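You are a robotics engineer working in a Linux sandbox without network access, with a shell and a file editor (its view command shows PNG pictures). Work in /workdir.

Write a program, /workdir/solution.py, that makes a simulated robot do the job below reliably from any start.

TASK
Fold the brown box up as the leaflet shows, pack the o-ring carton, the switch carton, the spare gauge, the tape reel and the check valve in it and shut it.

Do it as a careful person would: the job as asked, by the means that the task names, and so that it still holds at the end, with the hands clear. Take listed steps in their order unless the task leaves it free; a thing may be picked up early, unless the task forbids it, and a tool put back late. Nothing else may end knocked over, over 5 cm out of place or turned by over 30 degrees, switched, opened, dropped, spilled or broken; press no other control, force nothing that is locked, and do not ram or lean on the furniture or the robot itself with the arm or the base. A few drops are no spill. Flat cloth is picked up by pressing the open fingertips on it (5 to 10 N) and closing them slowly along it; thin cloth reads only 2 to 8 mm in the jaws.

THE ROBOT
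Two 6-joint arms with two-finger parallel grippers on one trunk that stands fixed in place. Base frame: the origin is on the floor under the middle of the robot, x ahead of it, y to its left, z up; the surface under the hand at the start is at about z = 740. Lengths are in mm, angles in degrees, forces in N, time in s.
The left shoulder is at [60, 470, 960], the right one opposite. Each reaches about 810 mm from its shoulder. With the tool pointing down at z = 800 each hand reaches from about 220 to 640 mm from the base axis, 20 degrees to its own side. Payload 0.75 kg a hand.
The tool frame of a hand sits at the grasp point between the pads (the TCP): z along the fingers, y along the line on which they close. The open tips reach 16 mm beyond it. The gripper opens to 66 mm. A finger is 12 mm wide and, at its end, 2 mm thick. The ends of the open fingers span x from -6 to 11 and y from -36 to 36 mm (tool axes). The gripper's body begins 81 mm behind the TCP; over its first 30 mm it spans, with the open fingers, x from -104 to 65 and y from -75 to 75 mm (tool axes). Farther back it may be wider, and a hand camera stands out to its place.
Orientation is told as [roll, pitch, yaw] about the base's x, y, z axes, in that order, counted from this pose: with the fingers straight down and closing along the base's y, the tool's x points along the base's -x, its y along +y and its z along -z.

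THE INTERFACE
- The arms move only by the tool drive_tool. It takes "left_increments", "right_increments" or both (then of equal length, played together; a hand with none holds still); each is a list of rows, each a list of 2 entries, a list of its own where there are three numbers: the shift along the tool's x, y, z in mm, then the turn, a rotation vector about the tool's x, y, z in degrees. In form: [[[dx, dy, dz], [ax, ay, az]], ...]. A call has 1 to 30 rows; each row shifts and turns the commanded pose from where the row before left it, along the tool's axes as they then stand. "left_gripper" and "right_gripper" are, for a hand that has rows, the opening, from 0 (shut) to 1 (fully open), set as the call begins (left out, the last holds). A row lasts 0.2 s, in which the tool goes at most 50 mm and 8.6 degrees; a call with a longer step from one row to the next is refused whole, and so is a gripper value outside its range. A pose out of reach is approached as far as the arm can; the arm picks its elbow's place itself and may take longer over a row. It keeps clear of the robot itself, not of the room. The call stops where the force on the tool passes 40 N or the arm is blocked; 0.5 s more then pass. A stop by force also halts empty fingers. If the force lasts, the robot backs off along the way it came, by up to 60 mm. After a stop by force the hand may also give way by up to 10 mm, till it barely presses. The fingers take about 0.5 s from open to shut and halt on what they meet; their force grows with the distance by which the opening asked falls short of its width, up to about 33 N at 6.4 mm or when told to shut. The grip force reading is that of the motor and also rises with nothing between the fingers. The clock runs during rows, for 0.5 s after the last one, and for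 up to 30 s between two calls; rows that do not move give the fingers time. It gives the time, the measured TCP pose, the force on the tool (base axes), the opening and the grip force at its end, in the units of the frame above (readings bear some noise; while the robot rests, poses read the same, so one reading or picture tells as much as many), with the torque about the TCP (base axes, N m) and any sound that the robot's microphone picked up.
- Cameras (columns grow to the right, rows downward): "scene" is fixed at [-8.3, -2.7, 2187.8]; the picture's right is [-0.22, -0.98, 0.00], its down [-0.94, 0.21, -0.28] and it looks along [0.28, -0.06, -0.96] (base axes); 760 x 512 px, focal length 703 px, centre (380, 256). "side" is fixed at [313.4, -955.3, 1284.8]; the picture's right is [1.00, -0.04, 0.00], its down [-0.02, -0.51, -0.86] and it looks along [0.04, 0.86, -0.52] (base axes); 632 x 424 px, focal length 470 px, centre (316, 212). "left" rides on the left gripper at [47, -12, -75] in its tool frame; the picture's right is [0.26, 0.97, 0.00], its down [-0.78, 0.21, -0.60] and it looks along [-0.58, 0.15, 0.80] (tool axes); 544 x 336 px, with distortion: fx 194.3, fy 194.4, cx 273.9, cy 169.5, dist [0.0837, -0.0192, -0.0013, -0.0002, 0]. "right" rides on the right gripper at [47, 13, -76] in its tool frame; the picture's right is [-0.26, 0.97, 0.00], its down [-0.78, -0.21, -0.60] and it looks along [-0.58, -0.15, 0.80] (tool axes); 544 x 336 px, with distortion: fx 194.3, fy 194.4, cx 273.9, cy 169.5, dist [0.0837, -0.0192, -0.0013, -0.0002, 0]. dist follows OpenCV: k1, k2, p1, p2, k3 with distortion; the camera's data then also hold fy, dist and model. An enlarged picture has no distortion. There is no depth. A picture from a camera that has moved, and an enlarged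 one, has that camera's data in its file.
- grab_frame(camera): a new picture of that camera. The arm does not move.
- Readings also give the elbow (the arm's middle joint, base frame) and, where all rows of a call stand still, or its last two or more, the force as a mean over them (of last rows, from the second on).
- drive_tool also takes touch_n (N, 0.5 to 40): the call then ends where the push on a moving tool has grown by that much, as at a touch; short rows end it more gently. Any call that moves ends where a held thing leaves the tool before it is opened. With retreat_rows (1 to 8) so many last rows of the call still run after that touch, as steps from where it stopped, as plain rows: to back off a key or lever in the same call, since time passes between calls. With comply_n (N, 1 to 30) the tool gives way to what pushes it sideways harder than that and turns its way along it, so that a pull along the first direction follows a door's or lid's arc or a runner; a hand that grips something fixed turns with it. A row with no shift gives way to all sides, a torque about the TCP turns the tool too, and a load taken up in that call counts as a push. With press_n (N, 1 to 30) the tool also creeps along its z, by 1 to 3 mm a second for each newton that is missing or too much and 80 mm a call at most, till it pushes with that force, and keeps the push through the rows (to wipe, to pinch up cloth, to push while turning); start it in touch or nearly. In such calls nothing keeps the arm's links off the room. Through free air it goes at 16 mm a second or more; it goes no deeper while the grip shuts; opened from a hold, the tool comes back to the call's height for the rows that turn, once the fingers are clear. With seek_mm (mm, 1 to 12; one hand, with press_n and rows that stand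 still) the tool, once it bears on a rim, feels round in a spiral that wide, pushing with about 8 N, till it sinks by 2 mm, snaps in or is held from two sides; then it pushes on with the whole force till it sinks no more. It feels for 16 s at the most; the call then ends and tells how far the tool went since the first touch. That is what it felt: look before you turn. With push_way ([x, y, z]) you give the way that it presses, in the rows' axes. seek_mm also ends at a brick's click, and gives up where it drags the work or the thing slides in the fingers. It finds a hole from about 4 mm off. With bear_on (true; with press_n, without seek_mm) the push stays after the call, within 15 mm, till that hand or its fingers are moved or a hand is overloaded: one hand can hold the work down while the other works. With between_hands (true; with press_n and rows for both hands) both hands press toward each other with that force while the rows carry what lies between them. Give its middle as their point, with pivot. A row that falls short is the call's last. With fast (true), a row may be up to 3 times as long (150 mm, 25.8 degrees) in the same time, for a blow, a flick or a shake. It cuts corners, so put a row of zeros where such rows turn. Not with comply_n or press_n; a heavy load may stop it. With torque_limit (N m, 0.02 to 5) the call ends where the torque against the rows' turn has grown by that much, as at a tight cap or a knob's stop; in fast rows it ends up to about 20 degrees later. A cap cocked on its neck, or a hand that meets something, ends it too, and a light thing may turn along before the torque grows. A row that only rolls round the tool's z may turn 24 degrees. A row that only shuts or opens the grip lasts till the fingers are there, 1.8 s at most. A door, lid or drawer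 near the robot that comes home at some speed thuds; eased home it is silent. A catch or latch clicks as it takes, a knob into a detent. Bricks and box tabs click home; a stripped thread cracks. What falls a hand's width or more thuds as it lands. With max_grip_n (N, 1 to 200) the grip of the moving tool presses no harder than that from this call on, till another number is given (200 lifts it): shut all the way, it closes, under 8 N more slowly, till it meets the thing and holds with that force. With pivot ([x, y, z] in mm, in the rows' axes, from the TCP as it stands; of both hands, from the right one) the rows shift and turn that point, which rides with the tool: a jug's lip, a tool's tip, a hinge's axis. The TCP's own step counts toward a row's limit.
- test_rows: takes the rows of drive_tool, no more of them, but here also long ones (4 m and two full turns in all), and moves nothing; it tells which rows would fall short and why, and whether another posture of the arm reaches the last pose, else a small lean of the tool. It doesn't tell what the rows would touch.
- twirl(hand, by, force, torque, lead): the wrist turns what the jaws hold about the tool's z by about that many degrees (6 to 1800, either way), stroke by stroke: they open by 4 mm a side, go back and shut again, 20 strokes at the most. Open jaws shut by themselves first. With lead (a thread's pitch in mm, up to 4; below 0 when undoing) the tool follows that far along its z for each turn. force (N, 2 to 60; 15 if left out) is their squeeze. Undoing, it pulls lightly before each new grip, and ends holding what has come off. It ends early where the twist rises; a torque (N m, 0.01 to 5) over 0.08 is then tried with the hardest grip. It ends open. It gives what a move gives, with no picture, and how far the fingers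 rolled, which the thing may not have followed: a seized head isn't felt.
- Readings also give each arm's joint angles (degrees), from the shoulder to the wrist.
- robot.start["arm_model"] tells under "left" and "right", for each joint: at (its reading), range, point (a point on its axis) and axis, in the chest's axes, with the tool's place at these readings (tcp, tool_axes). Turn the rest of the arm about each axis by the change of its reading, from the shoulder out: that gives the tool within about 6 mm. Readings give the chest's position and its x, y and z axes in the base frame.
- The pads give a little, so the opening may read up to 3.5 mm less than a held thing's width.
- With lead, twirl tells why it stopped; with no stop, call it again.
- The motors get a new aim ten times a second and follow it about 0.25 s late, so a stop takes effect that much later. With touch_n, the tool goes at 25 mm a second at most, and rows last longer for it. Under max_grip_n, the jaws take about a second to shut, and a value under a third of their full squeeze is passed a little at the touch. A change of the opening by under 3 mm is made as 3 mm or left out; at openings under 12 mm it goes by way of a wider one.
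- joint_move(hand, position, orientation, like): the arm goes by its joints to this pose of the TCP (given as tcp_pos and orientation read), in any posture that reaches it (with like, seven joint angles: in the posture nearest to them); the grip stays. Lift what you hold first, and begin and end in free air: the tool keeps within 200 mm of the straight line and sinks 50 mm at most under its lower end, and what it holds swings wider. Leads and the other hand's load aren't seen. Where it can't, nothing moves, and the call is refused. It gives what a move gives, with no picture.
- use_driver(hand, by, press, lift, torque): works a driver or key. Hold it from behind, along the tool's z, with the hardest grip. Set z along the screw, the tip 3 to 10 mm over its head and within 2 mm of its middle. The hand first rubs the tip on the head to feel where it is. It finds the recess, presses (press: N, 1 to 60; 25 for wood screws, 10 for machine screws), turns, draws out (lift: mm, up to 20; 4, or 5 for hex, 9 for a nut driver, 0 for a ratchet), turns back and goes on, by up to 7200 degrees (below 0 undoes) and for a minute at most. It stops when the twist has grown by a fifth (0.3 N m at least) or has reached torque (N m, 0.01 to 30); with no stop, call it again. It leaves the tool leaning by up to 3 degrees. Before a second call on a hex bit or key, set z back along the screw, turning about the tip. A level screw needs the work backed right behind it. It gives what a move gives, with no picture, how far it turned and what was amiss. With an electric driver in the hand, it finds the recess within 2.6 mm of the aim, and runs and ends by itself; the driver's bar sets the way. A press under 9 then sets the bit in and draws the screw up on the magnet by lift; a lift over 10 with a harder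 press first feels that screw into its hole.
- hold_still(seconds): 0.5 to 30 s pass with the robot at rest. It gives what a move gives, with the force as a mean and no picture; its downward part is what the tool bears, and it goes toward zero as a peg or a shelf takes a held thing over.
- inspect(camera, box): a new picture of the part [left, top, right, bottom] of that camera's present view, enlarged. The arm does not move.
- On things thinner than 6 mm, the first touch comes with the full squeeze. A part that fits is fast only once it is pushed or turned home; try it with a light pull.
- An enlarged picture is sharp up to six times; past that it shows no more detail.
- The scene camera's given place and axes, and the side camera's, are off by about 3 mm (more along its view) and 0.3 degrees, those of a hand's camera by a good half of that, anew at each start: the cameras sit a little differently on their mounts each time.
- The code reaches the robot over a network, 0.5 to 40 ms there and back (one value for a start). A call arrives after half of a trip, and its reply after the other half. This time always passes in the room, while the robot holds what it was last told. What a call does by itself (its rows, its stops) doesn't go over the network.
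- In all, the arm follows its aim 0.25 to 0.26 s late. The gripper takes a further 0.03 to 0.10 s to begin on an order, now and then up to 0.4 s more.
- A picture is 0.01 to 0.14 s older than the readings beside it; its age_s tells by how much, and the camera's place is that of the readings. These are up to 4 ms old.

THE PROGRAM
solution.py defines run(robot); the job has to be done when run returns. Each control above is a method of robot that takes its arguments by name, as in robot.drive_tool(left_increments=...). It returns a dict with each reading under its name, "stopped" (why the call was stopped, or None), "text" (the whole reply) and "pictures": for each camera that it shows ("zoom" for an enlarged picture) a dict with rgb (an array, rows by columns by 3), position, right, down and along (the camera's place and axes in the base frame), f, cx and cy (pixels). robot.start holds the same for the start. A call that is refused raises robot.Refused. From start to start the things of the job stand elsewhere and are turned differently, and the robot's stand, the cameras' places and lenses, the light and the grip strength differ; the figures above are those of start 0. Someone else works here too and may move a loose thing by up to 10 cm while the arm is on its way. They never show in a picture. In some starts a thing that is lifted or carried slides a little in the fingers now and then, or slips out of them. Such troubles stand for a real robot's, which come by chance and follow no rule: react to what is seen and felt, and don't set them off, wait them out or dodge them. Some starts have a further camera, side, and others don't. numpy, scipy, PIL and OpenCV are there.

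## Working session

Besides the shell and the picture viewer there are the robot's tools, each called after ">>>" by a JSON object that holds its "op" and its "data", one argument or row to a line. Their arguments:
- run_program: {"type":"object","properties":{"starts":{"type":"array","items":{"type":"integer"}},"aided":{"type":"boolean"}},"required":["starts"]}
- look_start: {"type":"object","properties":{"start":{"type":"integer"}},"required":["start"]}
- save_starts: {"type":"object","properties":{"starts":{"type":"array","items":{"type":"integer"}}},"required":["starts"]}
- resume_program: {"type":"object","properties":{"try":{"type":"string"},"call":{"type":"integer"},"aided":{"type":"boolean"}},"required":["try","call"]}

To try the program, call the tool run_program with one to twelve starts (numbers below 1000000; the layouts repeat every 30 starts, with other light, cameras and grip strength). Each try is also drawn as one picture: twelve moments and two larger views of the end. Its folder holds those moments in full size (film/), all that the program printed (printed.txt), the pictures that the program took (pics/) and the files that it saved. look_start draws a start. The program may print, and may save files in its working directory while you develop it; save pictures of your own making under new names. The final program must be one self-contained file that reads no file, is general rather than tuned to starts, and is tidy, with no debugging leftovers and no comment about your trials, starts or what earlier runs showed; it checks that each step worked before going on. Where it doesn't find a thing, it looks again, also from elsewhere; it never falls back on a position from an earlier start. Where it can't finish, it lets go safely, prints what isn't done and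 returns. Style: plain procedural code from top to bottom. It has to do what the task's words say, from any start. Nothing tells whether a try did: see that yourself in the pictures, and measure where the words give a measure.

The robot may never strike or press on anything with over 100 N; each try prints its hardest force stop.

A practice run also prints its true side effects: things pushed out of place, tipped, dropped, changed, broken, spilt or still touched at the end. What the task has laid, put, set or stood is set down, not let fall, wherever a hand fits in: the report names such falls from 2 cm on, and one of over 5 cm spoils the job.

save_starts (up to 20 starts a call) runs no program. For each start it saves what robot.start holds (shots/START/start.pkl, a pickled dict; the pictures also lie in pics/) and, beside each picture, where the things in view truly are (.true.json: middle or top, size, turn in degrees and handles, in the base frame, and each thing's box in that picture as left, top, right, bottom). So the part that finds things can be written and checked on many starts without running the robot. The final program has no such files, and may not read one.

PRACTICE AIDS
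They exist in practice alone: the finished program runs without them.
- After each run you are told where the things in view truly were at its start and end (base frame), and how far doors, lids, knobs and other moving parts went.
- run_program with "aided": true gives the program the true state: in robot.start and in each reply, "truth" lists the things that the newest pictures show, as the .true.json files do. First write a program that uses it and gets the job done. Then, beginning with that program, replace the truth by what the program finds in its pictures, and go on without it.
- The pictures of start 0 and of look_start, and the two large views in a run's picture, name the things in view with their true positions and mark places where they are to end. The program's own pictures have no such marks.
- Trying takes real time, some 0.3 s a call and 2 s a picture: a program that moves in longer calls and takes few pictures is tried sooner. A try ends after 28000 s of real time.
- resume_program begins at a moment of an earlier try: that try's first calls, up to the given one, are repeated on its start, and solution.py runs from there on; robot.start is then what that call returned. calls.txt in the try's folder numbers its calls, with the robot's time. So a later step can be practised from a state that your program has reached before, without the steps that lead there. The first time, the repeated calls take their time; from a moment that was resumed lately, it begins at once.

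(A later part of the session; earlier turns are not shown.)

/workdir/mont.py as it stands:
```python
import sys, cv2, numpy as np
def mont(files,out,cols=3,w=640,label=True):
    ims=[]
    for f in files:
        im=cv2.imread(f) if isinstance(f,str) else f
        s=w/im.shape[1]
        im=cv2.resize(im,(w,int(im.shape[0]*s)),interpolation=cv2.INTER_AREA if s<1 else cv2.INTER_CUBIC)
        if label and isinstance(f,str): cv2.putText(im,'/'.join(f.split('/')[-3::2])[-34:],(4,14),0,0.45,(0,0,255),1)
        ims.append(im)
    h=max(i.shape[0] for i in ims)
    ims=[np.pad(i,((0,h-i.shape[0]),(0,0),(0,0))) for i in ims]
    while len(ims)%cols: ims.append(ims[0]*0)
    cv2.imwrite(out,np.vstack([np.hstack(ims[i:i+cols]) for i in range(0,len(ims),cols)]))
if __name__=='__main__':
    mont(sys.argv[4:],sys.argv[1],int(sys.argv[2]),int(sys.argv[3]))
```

```bash
cd /workdir; wc -l runs/063_*/log.txt; head -70 runs/063_start7/log.txt | cut -c1-200
```

```text
   511 runs/063_start0/log.txt
   527 runs/063_start10/log.txt
   367 runs/063_start12/log.txt
   436 runs/063_start14/log.txt
   416 runs/063_start15/log.txt
   550 runs/063_start16/log.txt
   146 runs/063_start17/log.txt
   369 runs/063_start2/log.txt
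   359 runs/063_start5/log.txt
   377 runs/063_start6/log.txt
   669 runs/063_start7/log.txt
   379 runs/063_start8/log.txt
  5106 total
look01 s 303 [] err [2.3 0.8 0.1] 
look02 llllllrrrrrr   err [-2.7 -4.2 -0.6] 
#### done finding the blank t=74 real 106 
== saved s0 at call 37
things ta [331 325   0][ 1 -5] o- [452 454 196][ 3 -6] sp [ 283 -334  318][-7 -2] sw [ 420 -456  244][-8 -4] ch [ 654 -270  296][-8 -6]
carry tape reel 0.52 left (0, 0, 0, 0) [430.  560.   13.7]
  seen 0.95 [1.8 1.8] 0
gripped l d [ 2.  -0.7  1.3] rot [-0.1 -0.  -0.2] F [-0.3  0.6 -0.4] w 50.6 13.7 |  box [440. -68. 741.  -3.]
over l d [0.5 0.3 1.7] rot [-0.2 -0.  -0.2] F [-2.5 -1.   0.5] w 50.6 13.8 | 
down l d [ 1.3 -0.9  1.1] rot [-0.  -0.2  0.4] F [-1.1  0.6 10.8] w 50.6 13.8 | 
things ta [430 560  14][ 7 -3] o- [452 454 196][ 3 -6] sp [ 283 -334  318][-7 -2] sw [ 420 -456  244][-8 -4] ch [ 654 -270  296][-8 -6]
carry spare gauge 0.61 right (0, 0, 0, 0) [ 520.  -420.     6.2]
  seen 0.85 [1.8 0.2] 0
gripped r d [-0.8 -0.6 -0.2] rot [-0.1  0.  -0.5] F [ 0.3 -0.4  2.8] w 41.0 14.7 | 
over r d [-1.2  0.4  1.7] rot [-0.  -0.1 -0.2] F [-3.7 -0.2  0.3] w 41.0 14.6 | 
down r d [-0.8 -0.8 -0.7] rot [-0.1  0.  -0.3] F [0.6 0.2 4.2] w 41.0 15.0 | 
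things ta [430 560  14][ 7 -3] o- [452 454 196][ 3 -6] sp [ 520 -420    6][-5 -3] sw [ 420 -456  244][-8 -4] ch [ 654 -270  296][-8 -6]
pinch side- 0.06 right [-35, 0, 1]
look03 r 224 [-0.   0.1 -0.1  0.1  0.1 -0.1] err [-3.5 -4.9 -0.5] 
   close 0.00 0.00
pressed r d [-0.8 -1.  -0. ] rot [-0.3  0.3 -0.6] F [-2.9 -1.9 19.6] w 65.5 0.1 | 
shut 16 r d [-0.3 -1.4 -0.2] rot [-0.4  0.1 -0.3] F [-2.6 -2.8 18.5] w 58.6 10.8 | 
rolled 19 G9 r d [  9.9  -7.7 -10.4] rot [-2.3 -4.9  2.1] F [-1.7  1.6  9.7] w 24.0 0.0 | S-=7 box [440. -70. 741.  -2.]
look04 s 383 [] err [-2.9 -4.2 -1.1] S-=0(7)
   cover 0.99
pinch side- 0.06 right [-35, 0, -1]
look05 r 83 [ 0.  -0.1  0.  -0.2  0.   0.1] err [-2.5 -4.1 -1. ] 
   close 0.00 0.02
pressed r d [-1.1 -1.3  0.3] rot [-0.2  0.4 -0.7] F [-2.6 -2.3 17.2] w 66.0 0.0 |  box [441. -70. 741.  -1.]
shut 18 r d [ 0.2 -1.7  0.2] rot [-0.1  0.1 -0.4] F [-1.2 -1.7 19.7] w 59.0 11.3 | 
rolled 20 G9 r d [ 0.  -3.2 -0.3] rot [-2.2 -3.6  3.7] F [-8.7 -3.3 22.3] w 53.3 7.4 | S-=58 box [442. -68. 741.  -1.]
look06 s 356 [] err [-2.7 -4.7 -0.9] S-=19(26)
   cover 0.98
things ta [430 560  14][ 7 -3] o- [452 454 196][ 3 -6] sp [ 520 -420    6][-5 -3] sw [ 420 -456  244][-8 -4] ch [ 654 -270  296][-8 -6]
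drag [ 405. -110.  360.] {'right': ('right', 0, -110, 20, 15, 0), 'left': ('left', 0, 265, 0, 15, -90)}
   lack [5.8 2.5 0. ] [ 1.1  2.3 -0. ] S-=26 box [ 411. -107.  742.    1.]
   lack [5.4 2.7 0. ] [ 0.8  2.4 -0. ] 
   lack [5.  2.8 0. ] [ 0.8  2.2 -0. ] 
look07 s 355 [] err [-3.3 -4.6 -1. ] S-=19(26)
   cover 0.98
pinch side+ 1.22 right [70, 0, -1]
look08 r 198 [-0.   0.  -0.   0.1  0.1 -0.1] err [-3.7 -4.5 -1.1] S-=19(26)
   close 0.00 0.02
pressed r d [ 0.6 -2.3  0.2] rot [-0.1 -0.3 -0.4] F [ 4.1  2.2 11.9] w 65.5 0.1 |  box [ 413. -106.  742.    1.]
shut 25 r d [ 0.1 -2.4 -0. ] rot [-0.2 -0.4 -0.3] F [ 4.7  3.2 17.4] w 60.7 11.3 |  box [ 413. -107.  741.    1.]
rolled 28 G15 r d [-12.6  -4.4 -11.3] rot [ 3.6  3.9 -4.1] F [-6.  -3.3 18.7] w 23.0 0.0 | S+=6 box [ 416. -100.  742.   -5.]
look09 s 319 [] err [-1.2 -4.4 -0.5] S+=0(6) S-=19(26)
   cover 0.99
pinch side+ 0.92 right [70, 0, -1]
look10 r 198 [-0.1  0.  -0.1 -0.1 -0.1 -0.2] err [-2.8 -4.5 -0.7] S-=19(26)
   close 0.00 0.01
pressed r d [-1.6 -0.2 -0.1] rot [-0.6  0.   0.6] F [-2.  -0.6  9.5] w 66.0 0.1 |  box [ 417. -100.  741.   -4.]
shut 27 r d [-1.3 -0.3 -0.2] rot [-0.5 -0.2  0.6] F [ 6.8  4.  17. ] w 61.9 11.5 |  box [ 417. -100.  742.   -4.]
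rolled 28 G9 r d [-2.  -6.  -2.1] rot [ 4.5  2.7 -5.3] F [ 5.6 -0.2 19.4] w 49.2 8.6 | S+=51 box [421. -91. 742. -12.]
look11 s 362 [] err [-3.3 -4.3 -0.4] S+=19(23) S-=19(26)
   cover 0.98
things ta [430 560  14][ 7 -3] o- [452 454 196][ 3 -6] sp [ 520 -420    6][-5 -3] sw [ 420 -456  244][-8 -4] ch [ 654 -270  296][-8 -6]
drag [ 405. -110.  360.] {'right': ('right', 0, -110, 20, 15, 0), 'left': ('left', 0, 265, 0, 15, -90)}
   lack [5.1 1.4 0. ] [-1.9  2.8 -0. ] S+=23 box [ 413. -108.  742.   -1.]
   lack [5.  1.6 0. ] [-2.2  2.7 -0. ] 
   lack [4.7 2.  0. ] [-2.4  2.8 -0. ] 
look12 s 365 [] err [-3.3 -4.3 -0.6] S+=19(23) S-=19(26)
   cover 0.98
bend side+ 1.0 right [0, 14, -1] ('left', -60, 60, -20, 35, -90)
look13 r 168 [ 0.   0.   0.   0.1 -0.   0. ] err [-3.3 -4.3 -0.6] S-=19(26)
   close 0.00 0.10
press -4.4 r d [ 8.3 -1.  10.3] rot [ 0.5 -1.4  0.5] F [ 2.7  0.1 13.3] w 66.0 0.1 | FE+=-11 BE+=-11 S+=140 box [ 409. -110.  741.   -4.]
press -11.4 r d [ 7.1 -1.2  8.4] rot [-0.1 -1.5  1.3] F [ 2.7  1.7 16.8] w 66.0 0.1 | FE+=-20 BE+=-20 S+=144
press -18.4 r d [ 5.7 -1.6  5.9] rot [-1.  -1.9  2.3] F [ 2.7  2.2 21.3] w 66.0 0.3 | FE+=-30 BE+=-30 S+=148
press -25.4 r d [ 2.7 -2.4  0.4] rot [-2.1 -2.3  3.6] F [ 5.9  6.3 21.8] w 66.0 0.1 | FE+=-66 BE+=-66 S+=158
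```

```bash
cd /workdir; grep -n "done\|roll \|FAILED" runs/063_start7/log.txt | head -20; awk '/done turning/{f=1} f' runs/063_start7/log.txt | head -75 | cut -c1-210
```

```text
3:#### done finding the blank t=74 real 106 
83:#### done raising the sides t=473 real 717 FE-=-39 BE-=-39 FE+=-36 S-=90 BE+=-36 S+=90
167:#### done turning the ears in t=983 real 1474 FE-=95 BE-=94 FE+=94 S-=87 BE+=94 S+=90
229:roll 198.06 right [0, 6, 1] ('left', -40, 60, -40, 25, 0)
334:roll 204.89 right [0, 6, 1] ('left', -40, 30, -40, 25, 90)
405:roll 203.22 right [20, 6, 1] ('left', -40, 60, -40, 25, -90)
476:roll 202.17 right [-20, 0, 1] ('left', -40, 30, -40, 25, 90)
583:roll 204.54 right [0, 6, 1] ('left', -40, 30, -40, 25, 90)
654:roll 203.09 right [20, 6, 1] ('left', -40, 30, -20, 15, -90)
667:FAILED locking the front wall the tabs of the front wall are not home
#### done turning the ears in t=983 real 1474 FE-=95 BE-=94 FE+=94 S-=87 BE+=94 S+=90
== saved s2 at call 424
pinch inner 0.38 right [0, 4, 1]
look45 r 62 [ 0. -0. -0.  0.  0. -0.] err [-2.6 -4.9 -0.3] 
   close 0.00 0.00
pressed r d [-0.9 -1.1  0.5] rot [-0.4  0.6  0.2] F [-0.9 -2.6 18.4] w 65.0 0.0 | BE-=94
shut 17 r d [-1.3  0.4  0.2] rot [-0.2  0.7 -0.4] F [-1.7 -2.2 19.6] w 55.7 11.1 |  box [412.  -8. 742.   0.]
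rolled 20 G12 r d [-1.1 -1.3  0.3] rot [ 3.1  2.  -3.8] F [-3.8 -9.4 23.4] w 52.1 11.1 | inner=40 rim=9 box [413.  -6. 742.   0.]
  !! heard: thud
look46 s 0 [] err [-148.6  597.1  126.7] inner=11(17)
   cover -1.00
look47 s 133 [] err [-9.  -7.3 -0.8] inner=11(17)
   cover 0.97
things ta [430 560  14][ 7 -3] o- [452 454 196][ 3 -6] sp [ 520 -420    6][-5 -3] sw MISSING ch [ 654 -270  296][-8 -6]
carry spare gauge 122.13 right (0, 10, 0, 0) [340.  420.  169.9]
  seen 0.87 [-2.  -0.5] -0.20344790169183113
gripped r d [-1.3 -1.5 -0.7] rot [-0.3  0.2 -0.3] F [-0.2  0.1  2.2] w 41.0 14.8 | inner=17 rim=2 front=2 FE-=94 FE+=93 box [ 559. -608.  743. -127.]
over r d [ -82.5 -313.5  -12.5] rot [ 0.8 -0.3 -0.3] F [0.3 0.3 0.1] w 41.0 15.4 | 
  !! right hand out of reach, approached as far as the arm can: row 1 (row 1: joint 2 at its end (1 is at the shoulder); short by 9.0 mm and 2.0 degrees)
carry was stopped: a pose is out of reach
things ta [430 560  14][ 7 -3] o- [452 454 196][ 3 -6] sp [252 100 172][ 0 -2] sw MISSING ch [ 654 -270  296][-8 -6]
carry spare gauge 1.13 left (180, 10, 0, 0) [340.  420.  169.9]
  seen 0.9 [1. 1.] 0
gripped l d [-0.9  1.4 -1.7] rot [-0.   0.2 -0.3] F [-0.9  0.8  2.7] w 41.0 15.0 | 
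over l d [-0.6 -0.6 -1.9] rot [ 0.1 -0.2  0.2] F [ 2.5 -0.9 -2.1] w 41.0 15.2 | 
down l d [-1.5  1.2 -1.1] rot [0.2 0.2 0.2] F [0.6 0.6 2.7] w 41.0 14.9 | 
things ta [430 560  14][ 7 -3] o- [452 454 196][ 3 -6] sp [340 420 170][ 6 -4] sw MISSING ch [ 654 -270  296][-8 -6]
carry check valve 135.49 right (180, 40, 0, 25) [550.  400.  -33.1]
  seen 0.84 [ 2.5 -0.5] 2
gripped r d [ 1.4 -1.  -0.9] rot [ 0.2 -0.4 -0.6] F [-3.7 -2.2  1.8] w 23.5 15.1 | 
  !! right hand out of reach, approached as far as the arm can: row 15 (row 15: joint 2 at its end (1 is at the shoulder); short by 11.0 mm and 1.0 degrees)
carry was stopped: a pose is out of reach
things ta [430 560  14][ 7 -3] o- [452 454 196][ 3 -6] sp [340 420 170][ 6 -4] sw MISSING ch [530 -19 342][-4 -6]
carry check valve 14.75 left (0, -30, -8, 0) [580.  400.   -7.7]
  seen 0.85 [-0.5  0.2] 0
gripped l d [ 1.7 -0.5  0.7] rot [-0.2 -0.1  0.2] F [-2.8  2.7  1.5] w 23.5 13.6 | 
over l d [-1.1  4.1 -2.8] rot [0.2 0.4 0.1] F [ 3.  -0.5 -2.9] w 23.5 13.4 | 
down l d [ 3.1 -1.7  3.2] rot [ 0.1 -0.4 -0. ] F [1.6 0.3 5.3] w 23.5 13.3 | 
things ta [430 560  14][ 7 -3] o- [452 454 196][ 3 -6] sp [340 420 170][ 6 -4] sw MISSING ch [580 400  -8][-2 -5]
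drag [372.  10. 180.] {'left': ('left', 0, -110, -20, 45, 0), 'right': ('right', 0, 220, -20, 45, 0)}
  !! left hand out of reach, approached as far as the arm can: row 9 (row 9: joint 2 at its end (1 is at the shoulder); short by 5.0 mm and 0.0 degrees)
drag was stopped: a pose is out of reach
look48 s 144 [] err [-9.6 -7.2 -0.8] inner=11(17)
   cover 0.97
things ta [430 560  14][ 7 -3] o- [452 454 196][ 3 -6] sp [340 420 170][ 6 -4] sw MISSING ch [580 400  -8][-2 -5]
drag [372.  10. 180.] {'left': ('left', 0, -110, -20, 45, 0), 'right': ('right', 0, 220, -20, 45, 0)}
  !! left hand out of reach, approached as far as the arm can: row 9 (row 9: joint 2 at its end (1 is at the shoulder); short by 6.0 mm and 0.0 degrees)
drag was stopped: a pose is out of reach
look49 s 143 [] err [-9.6 -7.2 -0.8] inner=11(17)
   cover 0.97
things ta [430 560  14][ 7 -3] o- [452 454 196][ 3 -6] sp [340 420 170][ 6 -4] sw MISSING ch [580 400  -8][-2 -5]
drag [372.  10. 180.] {'left': ('left', 0, -110, -20, 45, 0), 'right': ('right', 0, 220, -20, 45, 0)}
  !! left hand out of reach, approached as far as the arm can: row 11 (row 11: joint 2 at its end (1 is at the shoulder); short by 5.0 mm and 1.0 degrees)
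drag was stopped: a pose is out of reach
look50 s 137 [] err [-9.6 -7.3 -0.7] inner=11(17)
   cover 0.97
things ta [430 560  14][ 7 -3] o- [452 454 196][ 3 -6] sp [340 420 170][ 6 -4] sw MISSING ch [580 400  -8][-2 -5]
drag [372.  10. 180.] {'left': ('left', 0, -110, -20, 45, 0), 'right': ('right', 0, 220, -20, 45, 0)}
  !! left hand out of reach, approached as far as the arm can: row 13 (row 13: joint 2 at its end (1 is at the shoulder); short by 5.0 mm and 0.0 degrees)
drag was stopped: a pose is out of reach
look51 s 142 [] err [-9.6 -7.2 -0.8] inner=11(17)
   cover 0.97
roll 198.06 right [0, 6, 1] ('left', -40, 60, -40, 25, 0)
  !! left hand out of reach, approached as far as the arm can: row 18 (row 18: joint 2 at its end (1 is at the shoulder); short by 10.0 mm and 0.0 degrees)
roll_front was stopped: a pose is out of reach
look52 s 116 [] err [-9.8 -7.2 -0.7] front=90(2) rim=90(2) inner=90(17)
   cover 1.00
look53 ss 169 [] err [-10.2  -6.9  -0.8] rim=90(2) inner=90(17)
things ta [430 560  14][ 7 -3] o- [452 454 196][ 3 -6] sp [340 420 170][ 6 -4] sw MISSING ch [580 400  -8][-2 -5]
drag [372.  10. 180.] {'left': ('left', 0, -110, -20, 45, -90), 'right': ('right', 0, 220, -20, 45, 0)}
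  !! left hand out of reach, approached as far as the arm can: row 8 (row 8: joint 2 at its end (1 is at the shoulder); short by 6.0 mm and 0.0 degrees)
drag was stopped: a pose is out of reach
look54 s 138 [] err [-9.6 -7.2 -0.8] inner=0(17)
   cover 0.95
things ta [430 560  14][ 7 -3] o- [452 454 196][ 3 -6] sp [340 420 170][ 6 -4] sw MISSING ch [580 400  -8][-2 -5]
```

```bash
cd /workdir; ls runs/063_start7 | head -30; ls runs/063_start7/film; sed -n 420,445p runs/063_start7/calls.txt | cut -c1-220; grep -n "thud" runs/06*/log.txt | head -30
```

```text
calls.txt
film
film.png
log.txt
look01.jpg
look01.pkl
look02.jpg
look02.pkl
look03.jpg
look03.pkl
look04.jpg
look04.pkl
look05.jpg
look05.pkl
look06.jpg
look06.pkl
look07.jpg
look07.pkl
look08.jpg
look08.pkl
look09.jpg
look09.pkl
look10.jpg
look10.pkl
look100.jpg
look100.pkl
look101.jpg
look101.pkl
look102.jpg
look102.pkl
00_0s.png
01_1731s.png
02_3428s.png
03_3753s.png
04_4091s.png
05_4322s.png
06_4389s.png
07_4512s.png
08_4731s.png
09_4793s.png
10_4894s.png
11_5034s.png
420 981.6 s drive_tool
421 982.3 s joint_move
422 983.0 s joint_move
423 983.0 s inspect
424 983.3 s inspect
425 991.7 s drive_tool
426 996.0 s drive_tool
427 996.0 s grab_frame
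428 998.0 s drive_tool
429 999.1 s drive_tool
430 1000.2 s drive_tool
431 1003.1 s drive_tool
432 1003.8 s drive_tool
433 1005.9 s drive_tool
434 1010.0 s drive_tool
435 1011.5 s drive_tool
436 1013.2 s drive_tool
437 1014.1 s drive_tool
438 1020.7 s drive_tool
439 1025.6 s drive_tool
440 1026.3 s joint_move
441 1026.3 s inspect
442 1026.6 s grab_frame
443 1027.0 s inspect
444 1033.4 s grab_frame
445 1035.3 s inspect
runs/063_start7/log.txt:175:  !! heard: thud
```

```bash
cd /workdir; grep -n -B12 -A8 "thud" runs/063_start16/log.txt | head -60 | cut -c1-200
```

```text
(no output)
```

```bash
cd /workdir; awk '/done turning/{f=1} f' runs/063_start16/log.txt | head -50 | cut -c1-210; python3 mont.py v/a.png 2 700 runs/063_start7/look44.jpg runs/063_start7/look45.jpg runs/063_start7/look46.jpg runs/063_start7/look47.jpg
```

```text
#### done turning the ears in t=1056 real 1522 FE+=95 S+=88 FE-=95 S-=89 BE+=95 BE-=94
== saved s2 at call 454
pinch inner 0.45 left [0, -4, -1]
look48 l 62 [ 0.  -0.   0.  -0.   0.1 -0.1] err [-4.2  1.6  0.4] 
   close 0.00 0.00
pressed l d [ 0.1  1.8 -0.5] rot [0.4 0.4 0.2] F [-0.6  2.7 17.6] w 64.2 0.0 | BE+=95
shut 20 l d [-0.2  3.2 -0.8] rot [0.2 0.9 0.8] F [-0.4  2.7 20.2] w 57.0 9.0 |  box [ 414.   10.  741. -180.]
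rolled 20 G15 l d [-0.2  1.2 -1.6] rot [-3.6  2.1  4.1] F [-2.5  8.9 22.2] w 51.8 12.9 | rim=8 inner=41 box [ 416.    5.  742. -179.]
look49 s 0 [] err [-167.2 -507.4  -99.6] inner=11(16)
   cover -1.00
look50 s 61 [] err [-4.8  9.1 -2.3] inner=11(16)
   cover 0.99
things ta MISSING o- MISSING sp [ 686 -237  230][-4  3] sw [ 430 -540  -11][0 0] ch [ 428 -422  214][-2  3]
drag [372. -10. 360.] {'right': ('right', 0, -110, 20, 45, 90), 'left': ('left', 0, 220, 20, 45, 90)}
  !! right hand out of reach, approached as far as the arm can: row 8 (row 8: joint 2 at its end (1 is at the shoulder); short by 6.0 mm and 0.0 degrees)
drag was stopped: a pose is out of reach
look51 s 60 [] err [-5.   9.1 -2.3] inner=11(16)
   cover 0.99
things ta MISSING o- MISSING sp [ 686 -237  230][-4  3] sw [ 430 -540  -11][0 0] ch [ 428 -422  214][-2  3]
drag [372. -10. 360.] {'right': ('right', 0, -110, 20, 45, 90), 'left': ('left', 0, 220, 20, 45, 90)}
  !! right hand out of reach, approached as far as the arm can: row 9 (row 9: joint 2 at its end (1 is at the shoulder); short by 5.0 mm and 0.0 degrees)
drag was stopped: a pose is out of reach
look52 s 57 [] err [-5.   9.2 -2.3] inner=11(16)
   cover 0.99
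things ta MISSING o- MISSING sp [ 686 -237  230][-4  3] sw [ 430 -540  -11][0 0] ch [ 428 -422  214][-2  3]
drag [372. -10. 360.] {'right': ('right', 0, -110, 20, 45, 90), 'left': ('left', 0, 220, 20, 45, 90)}
  !! right hand out of reach, approached as far as the arm can: row 10 (row 10: joint 2 at its end (1 is at the shoulder); short by 5.0 mm and 0.0 degrees)
drag was stopped: a pose is out of reach
look53 s 59 [] err [-4.9  9.2 -2.3] inner=11(16)
   cover 0.99
things ta MISSING o- MISSING sp [ 686 -237  230][-4  3] sw [ 430 -540  -11][0 0] ch [ 428 -422  214][-2  3]
drag [372. -10. 360.] {'right': ('right', 0, -110, 20, 45, 90), 'left': ('left', 0, 220, 20, 45, 90)}
  !! right hand out of reach, approached as far as the arm can: row 8 (row 8: joint 2 at its end (1 is at the shoulder); short by 6.0 mm and 0.0 degrees)
drag was stopped: a pose is out of reach
look54 s 62 [] err [-4.9  9.2 -2.3] inner=11(16)
   cover 0.99
roll 181.86 left [0, -12, -1] ('right', 40, 60, 20, 25, 0)
look55 l 7 [-0.   0.1  0.1  0.1 -0.1 -0. ] err [-4.8  9.1 -2.3] inner=11(16)
   close 0.10 0.04
  !! right hand out of reach, approached as far as the arm can: row 4 (row 4: joint 2 at its end (1 is at the shoulder); short by 7.0 mm and 0.0 degrees)
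roll_front was stopped: a pose is out of reach
look56 s 53 [] err [-6.5  1.7 -0.3] front=90(1) rim=90(0) inner=90(16)
   cover 0.98
look57 s 3 [] err [-116.   -11.     1.1] front=90(1) rim=90(0) inner=90(16)
   cover 0.92
look58 ss 64 [] err [-6.6  1.2 -0.2] rim=90(0) inner=90(16)
things ta MISSING o- MISSING sp [ 686 -237  230][-4  3] sw [ 430 -540  -11][0 0] ch [ 428 -422  214][-2  3]
drag [360. -10. 360.] {'right': ('right', 0, -110, 20, 45, 90), 'left': ('left', 0, 220, 0, 45, 0)}
  !! right hand out of reach, approached as far as the arm can: row 6 (row 6: joint 2 at its end (1 is at the shoulder); short by 18.0 mm and 1.0 degrees)
drag was stopped: a pose is out of reach
```

View /workdir/v/a.png

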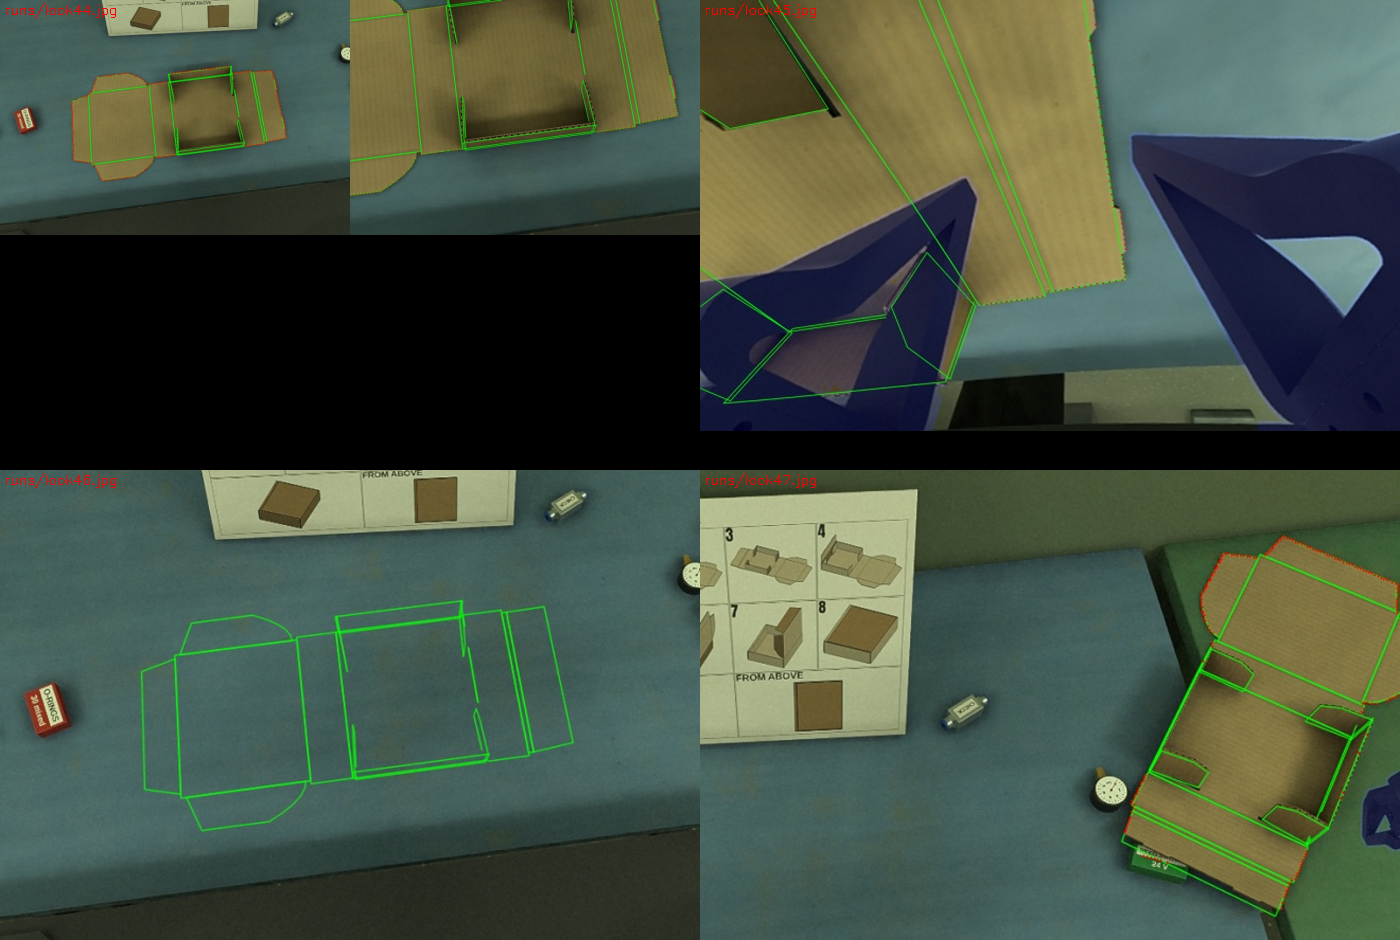

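```bash
cd /workdir; for s in 2 5 8 12 17; do echo "=== $s"; awk '/done locking/{f=1} f' runs/063_start$s/log.txt | grep -E "^(pinch|shut|rolled|drag|bend|FAILED|####|  !!)" | cut -c1-190 | head -34; done
```

```text
=== 2
#### done locking the front wall t=1257 real 1857 S+=90 front=90 FE+=90 rim=88 inner=91 BE+=95 FE-=90 S-=90 BE-=94
drag [408.  90. 180.] {'left': ('left', 0, -60, 40, 15, -90), 'right': ('right', 0, 265, -20, 15, 0)}
pinch wing+ 0.0 right [10, 0, 1]
shut 16 r d [-2.3  0.3  0.4] rot [-0.4  0.   0.6] F [-3.7 -3.2 19.7] w 51.5 8.7 |  box [417. 103. 742. 177.]
rolled 18 G15 r d [-5.1  0.1 -0.9] rot [-1.1 -3.6  4.4] F [-9.4 -1.6 20.4] w 41.8 13.1 | W+=45 box [412. 108. 742. 179.]
pinch wing- 1.77 right [45, 0, -1]
shut 27 r d [-0.4 -1.4  0.6] rot [-1.5 -1.3  0.6] F [ 1.9  4.6 16.5] w 51.3 9.6 | W-=1 box [ 417.  107.  742. -179.]
rolled 28 G12 r d [-11.5  -6.5  -7.5] rot [ 4.1  4.1 -5.2] F [-0.7 -0.7 14.9] w 25.1 0.0 |  box [420. 107. 742. 179.]
pinch wing- 1.4 right [45, 0, -1]
shut 27 r d [-0.1 -0.9  0.6] rot [-1.7 -1.1  1.3] F [ 1.4  3.8 20.3] w 49.9 9.1 | 
rolled 28 G15 r d [-6.3 -4.1 -7.3] rot [ 4.2  3.7 -5. ] F [ 0.4 -0.6 17.2] w 23.1 0.1 |  box [420. 107. 742. 179.]
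pinch wing- 1.39 right [45, 0, -1]
shut 24 r d [ 0.8 -0.1  0.5] rot [-1.7 -0.6  1.1] F [-4.  -0.6 19.8] w 49.7 9.2 | 
rolled 27 G12 r d [-5.  -3.3 -7.3] rot [ 3.9  3.1 -4.9] F [-1.4 -1.9 18.9] w 23.3 0.0 | 
pinch wing- 1.56 right [45, 0, -1]
shut 26 r d [-0.1 -0.7  0.9] rot [-1.9 -1.3  0.8] F [ 1.9  3.5 20.1] w 50.6 8.5 | 
rolled 28 G9 r d [-6.5 -3.7 -7.2] rot [ 4.5  3.4 -5.4] F [-1.9 -1.6 17.9] w 24.2 0.0 | 
pinch wing- 1.59 right [45, 0, -1]
shut 26 r d [0.8 0.1 0.7] rot [-1.9 -1.2  1.3] F [ 0.8  3.  20.6] w 50.2 9.3 | 
rolled 28 G9 r d [-5.7 -3.4 -6.5] rot [ 4.4  3.4 -5.1] F [ 1.1 -0.6 16.8] w 26.0 0.1 |  box [422. 109. 742. 179.]
pinch wing- 1.54 right [45, 0, -1]
shut 25 r d [-0.6  0.   1. ] rot [-1.4 -1.4  0.7] F [ 2.3  3.9 16.8] w 51.7 9.2 | 
rolled 28 G12 r d [-8.2 -2.9 -7.4] rot [ 4.4  3.6 -5.2] F [ 2.5  1.3 13.2] w 23.8 0.1 | 
pinch wing- 1.53 right [45, 0, -1]
shut 27 r d [0.2 0.1 0.8] rot [-1.5 -1.3  0.8] F [ 4.6  5.5 17.3] w 49.7 9.4 | 
rolled 28 G15 r d [-8.7 -5.3 -7. ] rot [ 4.4  3.6 -5.4] F [ 1.7 -0.8 17.1] w 23.5 0.1 |  box [425. 110. 742. 178.]
pinch wing- 1.16 right [45, 0, -1]
shut 27 r d [ 0.3 -0.2  1. ] rot [-1.6 -1.1  1.2] F [ 3.   3.7 18.8] w 49.5 8.7 | 
rolled 28 G9 r d [-5.1 -3.5 -6.3] rot [ 4.4  3.4 -5.2] F [ 2.5  0.4 19. ] w 25.3 0.0 |  box [425. 110. 742. 178.]
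pinch wing- 1.11 right [45, 0, -1]
shut 26 r d [-0.5 -1.4  1.3] rot [-1.5 -1.3  1.1] F [ 3.8  5.2 17.8] w 51.7 9.2 | 
rolled 28 G12 r d [-12.5  -6.2  -7.6] rot [ 4.   4.1 -5. ] F [-0.  -0.6 20. ] w 23.1 0.1 |  box [429. 110. 742. 176.]
pinch wing- 0.87 right [45, 0, -1]
shut 26 r d [-0.7  0.4  1.1] rot [-1.7 -1.2  1.3] F [ 2.4  4.2 18.3] w 52.4 8.7 | 
=== 5
#### done locking the front wall t=1176 real 1658 S-=90 BE-=94 rim=85 inner=94 front=90 FE-=90 FE+=90 BE+=94 S+=90
drag [414.5 -90.  360. ] {'right': ('right', 0, -60, 40, 25, 90), 'left': ('left', 0, 265, -20, 15, 0)}
pinch wing- 0.01 left [-10, 0, -1]
shut 18 l d [-0.5 -0.8  0.5] rot [0.3 0.1 0. ] F [-3.9  3.4 21.7] w 52.8 9.7 |  box [ 406. -117.  742.   -1.]
rolled 17 G12 l d [-2.4 -1.7 -0.2] rot [ 1.2 -2.2 -2.8] F [-9.3  1.9 18.5] w 41.8 8.9 | W-=47 box [ 402. -121.  742.   -3.]
drag [ 405. -110.  360.] {'right': ('right', 0, -30, -20, 15, 90), 'left': ('left', 0, 265, 0, 15, -90)}
pinch wing+ 1.13 left [-45, 0, 1]
shut 24 l d [0.2 0.9 0.3] rot [ 1.2 -0.9 -0.7] F [ 0.5 -2.  18.6] w 51.0 8.7 | W+=1
rolled 28 G9 l d [-7.8  5.1 -7.5] rot [-3.7  3.5  5.4] F [-5.8  4.6 23.6] w 25.9 0.1 | W+=0 box [ 405. -119.  742.    0.]
pinch wing+ 1.14 left [-45, 0, 1]
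shut 25 l d [-0.3  1.   0.6] rot [ 1.1 -1.  -0.7] F [ 4.2 -4.6 17.7] w 51.5 9.4 | 
rolled 28 G15 l d [-10.4   6.1  -8.3] rot [-4.1  3.8  5.2] F [-3.6  3.6 22.2] w 23.5 0.0 |  box [ 409. -121.  742.    1.]
pinch wing+ 1.0 left [-45, 0, 1]
shut 27 l d [0.5 1.4 0.6] rot [ 1.3 -1.  -1. ] F [ 4.4 -5.  17.8] w 49.9 9.0 | 
rolled 28 G12 l d [-8.   6.1 -7.4] rot [-3.6  3.6  5.4] F [-6.1  4.8 24.6] w 24.8 0.1 |  box [ 412. -123.  742.    2.]
pinch wing+ 0.9 left [-45, 0, 1]
shut 26 l d [0.4 0.5 0.6] rot [ 1.5 -1.  -0.7] F [ 1.1 -2.4 18.7] w 49.8 9.8 | 
rolled 28 G15 l d [-5.6  4.7 -7.7] rot [-4.3  3.7  5.2] F [ 1.3  1.5 21.9] w 23.0 0.1 | 
pinch wing+ 0.92 left [-45, 0, 1]
shut 27 l d [0.4 0.4 0.8] rot [ 0.9 -1.4 -0.9] F [ 4.5 -5.  18.6] w 49.9 9.2 | W+=1
rolled 28 G12 l d [-9.8  6.4 -8.3] rot [-4.1  3.7  5.2] F [-4.3  3.6 24.8] w 22.7 0.1 | W+=0 box [ 415. -127.  742.    4.]
pinch wing+ 0.74 left [-45, 0, 1]
shut 26 l d [-0.1  0.6  0.6] rot [ 1.5 -0.8 -0.9] F [-0.2 -1.3 20. ] w 51.8 9.8 | 
rolled 28 G15 l d [-7.   4.8 -8. ] rot [-4.   3.5  5.5] F [-0.4  2.  22.8] w 25.4 0.1 | W+=1 box [ 416. -128.  742.    3.]
pinch wing+ 0.79 left [-45, 0, 1]
shut 27 l d [0.  0.7 0.6] rot [ 1.  -1.2 -0.7] F [ 5.8 -5.2 17.7] w 51.0 8.9 | 
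rolled 28 G12 l d [-11.    6.8  -8.8] rot [-4.5  4.3  5.5] F [-2.   3.4 24.6] w 23.0 0.1 | W+=0 box [ 419. -129.  742.    5.]
pinch wing+ 0.66 left [-45, 0, 1]
shut 24 l d [0.  2.9 0.1] rot [ 1.2 -0.7 -0.1] F [ 2.  -3.1 17.1] w 53.3 9.0 | 
rolled 28 G12 l d [ -9.9   6.6 -10.4] rot [-4.5  4.2  5.8] F [-1.4  2.5 24.8] w 22.7 0.0 |  box [ 420. -131.  742.    5.]
pinch wing+ 0.69 left [-45, 0, 1]
shut 26 l d [-0.1 -0.3  0.4] rot [ 1.2 -0.9 -1. ] F [ 4.2 -4.7 18.6] w 51.5 10.1 | 
rolled 28 G12 l d [-8.2  4.6 -8. ] rot [-4.2  3.7  5.7] F [-0.8  1.8 23.7] w 25.9 0.1 |  box [ 421. -132.  742.    5.]
pinch wing+ 0.68 left [-45, 0, 1]
=== 8
#### done locking the front wall t=1185 real 1648 front=90 BE+=94 rim=90 FE+=90 inner=89 FE-=90 S+=90 S-=89 BE-=94
drag [409.5  90.  180. ] {'left': ('left', 0, -60, 40, 15, -90), 'right': ('right', 0, 265, -20, 15, 0)}
pinch wing+ 0.0 right [10, 0, 1]
shut 20 r d [-2.7  0.8 -0.2] rot [-0.2  0.2  0.8] F [-2.5 -0.9 20.4] w 49.3 9.7 |  box [418. 105. 742. 179.]
rolled 23 G9 r d [ 5.5 -3.3 -7.7] rot [-1.6 -5.4  4.8] F [-6.8  2.5 21.9] w 25.4 0.0 | W+=18 box [ 411.  106.  742. -179.]
pinch wing+ 0.01 right [10, 0, 1]
shut 21 r d [-2.2  1.4 -0. ] rot [-0.1 -0.   1.1] F [-3.8 -1.  21.8] w 46.5 9.3 |  box [ 411.  106.  742. -178.]
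rolled 22 G9 r d [-1.6 -0.1 -1.1] rot [-1.6 -4.5  4.8] F [-11.2  -3.4  26.3] w 40.3 8.9 | W+=71 box [ 407.  109.  742. -176.]
drag [405. 110. 180.] {'left': ('left', 0, -30, 20, 15, -90), 'right': ('right', 0, 265, 0, 15, -90)}
pinch wing- 1.5 right [45, 0, -1]
shut 26 r d [-0.1 -0.6 -0.4] rot [-1.4 -1.3  0.9] F [ 5.   5.  18.1] w 51.8 8.6 | 
rolled 28 G15 r d [-10.8  -4.4  -8.1] rot [ 3.9  3.6 -4.5] F [-4.3 -3.  18.3] w 23.9 0.0 |  box [ 415.  112.  742. -180.]
pinch wing- 1.27 right [45, 0, -1]
shut 27 r d [ 0.   0.2 -0.5] rot [-1.5 -1.1  0.6] F [ 5.   5.9 17.5] w 50.5 9.3 | 
rolled 28 G15 r d [-8.  -2.9 -7.3] rot [ 3.9  3.7 -4.7] F [-5.7 -3.9 21.8] w 25.4 0.1 |  box [419. 113. 742. 179.]
pinch wing- 1.04 right [45, 0, -1]
shut 27 r d [ 0.3 -0.3 -0.5] rot [-1.5 -1.1  0.8] F [ 4.2  5.1 18.2] w 49.6 9.8 | 
rolled 28 G15 r d [-7.6 -2.9 -7.8] rot [ 4.   3.3 -4.9] F [-2.4 -1.4 21.8] w 22.9 0.0 |  box [422. 112. 742. 178.]
pinch wing- 0.89 right [45, 0, -1]
shut 26 r d [-0.   1.2 -0.3] rot [-1.3 -1.4  1.3] F [ 6.   6.3 16. ] w 50.5 9.2 |  box [421. 112. 742. 178.]
rolled 28 G15 r d [-10.6  -2.8  -8.4] rot [ 3.7  3.6 -4.3] F [-3.6 -3.2 24.2] w 22.9 0.1 |  box [425. 111. 742. 176.]
pinch wing- 0.71 right [45, 0, -1]
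shut 27 r d [-0.8 -2.9 -0.4] rot [-1.8 -0.9  1.1] F [ 3.9  4.8 18.1] w 50.8 8.9 |  box [424. 111. 742. 176.]
rolled 28 G12 r d [-10.3  -4.7  -7.7] rot [ 3.2  3.4 -5.1] F [-7.7 -4.8 25.7] w 25.1 0.1 |  box [429. 111. 742. 175.]
pinch wing- 0.6 right [45, 0, -1]
shut 27 r d [-0.3 -0.5 -0.6] rot [-1.5 -1.1  1.1] F [ 4.8  5.8 19.6] w 50.8 8.6 |  box [429. 112. 742. 175.]
rolled 28 G12 r d [-11.1  -3.1  -8.5] rot [ 3.7  3.3 -5.1] F [-4.2 -2.7 25.6] w 23.2 0.1 |  box [433. 112. 742. 173.]
pinch wing- 0.5 right [45, 0, -1]
shut 25 r d [-0.8 -0.6 -0.1] rot [-1.4 -1.   1.3] F [ 4.9  5.6 16.1] w 53.0 8.9 | W-=1
rolled 28 G15 r d [-12.3  -3.2  -8.8] rot [ 4.   4.  -4.8] F [-2.  -1.4 23.9] w 24.2 0.0 | W-=0 box [437. 112. 742. 172.]
drag [405. 110. 180.] {'left': ('left', 0, -30, 20, 15, -90), 'right': ('right', 0, 265, 0, 15, -90)}
pinch wing- 0.85 right [45, 0, -1]
shut 27 r d [ 0.7  0.2 -0. ] rot [-1.1 -1.4  1.1] F [ 5.5  6.2 17.7] w 49.6 9.4 |  box [426. 107. 742. 178.]
rolled 28 G15 r d [-9.3 -3.3 -7.4] rot [ 3.9  3.4 -4.4] F [-3.8 -2.4 24.2] w 23.6 0.1 |  box [430. 106. 742. 176.]
=== 12
#### done locking the front wall t=1131 real 1653 FE+=90 S+=90 front=90 rim=88 inner=91 BE+=94 FE-=90 S-=90 BE-=94
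drag [409.5  90.  180. ] {'left': ('left', 0, -60, 40, 15, -90), 'right': ('right', 0, 265, -20, 15, 0)}
pinch wing+ 0.0 right [10, 0, 1]
shut 17 r d [-0.4 -0.5  0.1] rot [-0.1  0.2  0. ] F [-2.5 -3.1 19.4] w 51.3 9.3 |  box [415. 102. 742. 178.]
rolled 19 G12 r d [ 7.2 -3.1 -7. ] rot [-0.9 -4.1  2.6] F [-1.6  2.9 12.3] w 24.8 0.1 | W+=3 box [412. 102. 742. 179.]
pinch wing+ 0.0 right [10, 0, 1]
shut 18 r d [-0.1  0.4  0. ] rot [-0.1  0.2 -0.4] F [-3.  -3.1 19.3] w 53.0 9.2 | 
rolled 20 G9 r d [ 1.6 -0.  -0.2] rot [-0.9 -4.3  3.9] F [-7.9 -0.5 22.6] w 47.5 5.9 | W+=55 box [ 410.  106.  742. -179.]
pinch wing- 1.81 right [45, 0, -1]
shut 24 r d [-1.6 -1.4  0.2] rot [-0.5 -0.3  0.7] F [ 1.4  1.8 17.9] w 51.4 8.7 | 
rolled 28 G9 r d [-9.4 -4.1 -6.8] rot [ 4.   3.6 -4.9] F [-5.  -3.5 18.9] w 25.9 0.0 |  box [ 415.  106.  742. -179.]
pinch wing- 1.89 right [45, 0, -1]
shut 27 r d [-1.6 -0.7  0.1] rot [-0.8 -0.3  0.2] F [ 4.8  4.2 18.1] w 51.3 8.7 | 
rolled 28 G9 r d [-10.9  -3.7  -7.9] rot [ 4.2  4.2 -5. ] F [-5.  -3.2 18.3] w 23.1 0.0 |  box [419. 108. 742. 180.]
pinch wing- 1.74 right [45, 0, -1]
shut 25 r d [-0.4 -0.7  0.7] rot [-0.7 -0.5  0.7] F [ 0.1  1.4 19.9] w 50.2 8.7 | 
rolled 28 G9 r d [-7.4 -3.4 -6.8] rot [ 3.9  3.5 -5. ] F [-2.8 -2.  19.2] w 24.5 0.1 |  box [421. 109. 742. 180.]
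pinch wing- 1.78 right [45, 0, -1]
shut 25 r d [-0.5 -0.9  0.8] rot [-1.1 -0.7  0.4] F [ 3.2  2.9 17.7] w 49.6 9.2 | 
rolled 28 G15 r d [-8.5 -4.1 -6.8] rot [ 4.3  3.6 -5.3] F [-3.3 -2.9 18.1] w 24.1 0.2 |  box [425. 111. 742. 178.]
pinch wing- 1.56 right [45, 0, -1]
shut 27 r d [-0.6 -1.5  0.6] rot [-0.6 -0.8  0.1] F [ 2.1  2.3 18.9] w 48.5 10.2 | 
rolled 28 G15 r d [-8.9 -4.9 -6.8] rot [ 4.7  3.9 -5. ] F [ 0.8 -0.7 18.2] w 23.1 0.1 |  box [428. 113. 742. 177.]
pinch wing- 1.14 right [45, 0, -1]
shut 27 r d [-0.8 -2.4  0.5] rot [-1.1 -0.6  0.2] F [ 4.1  3.6 19.4] w 50.9 8.6 | 
rolled 28 G12 r d [-11.1  -5.5  -7.3] rot [ 4.3  4.  -5.1] F [-2.  -2.2 21.8] w 24.4 0.1 |  box [432. 114. 742. 175.]
pinch wing- 0.93 right [45, 0, -1]
shut 25 r d [ 0.1 -0.2  0.4] rot [-0.7 -0.7  0.5] F [ 2.1  1.9 18.2] w 49.8 8.8 | 
rolled 28 G12 r d [-9.2 -3.2 -7.6] rot [ 4.6  3.9 -5. ] F [-2.3 -2.1 24.7] w 23.3 0.0 |  box [435. 115. 742. 174.]
pinch wing- 0.8 right [45, 0, -1]
shut 27 r d [0.2 0.5 0.6] rot [-0.5 -0.8  0.5] F [ 4.2  4.  18. ] w 48.8 8.7 | 
rolled 28 G9 r d [-8.4 -2.8 -7. ] rot [ 4.6  3.6 -5.6] F [-3.5 -3.6 25.4] w 22.9 0.0 |  box [438. 116. 742. 173.]
pinch wing- 0.68 right [45, 0, -1]
shut 26 r d [0.2 1.9 0.8] rot [-0.5 -0.8  0.5] F [ 3.9  4.  18.9] w 49.2 9.5 | 
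=== 17
```

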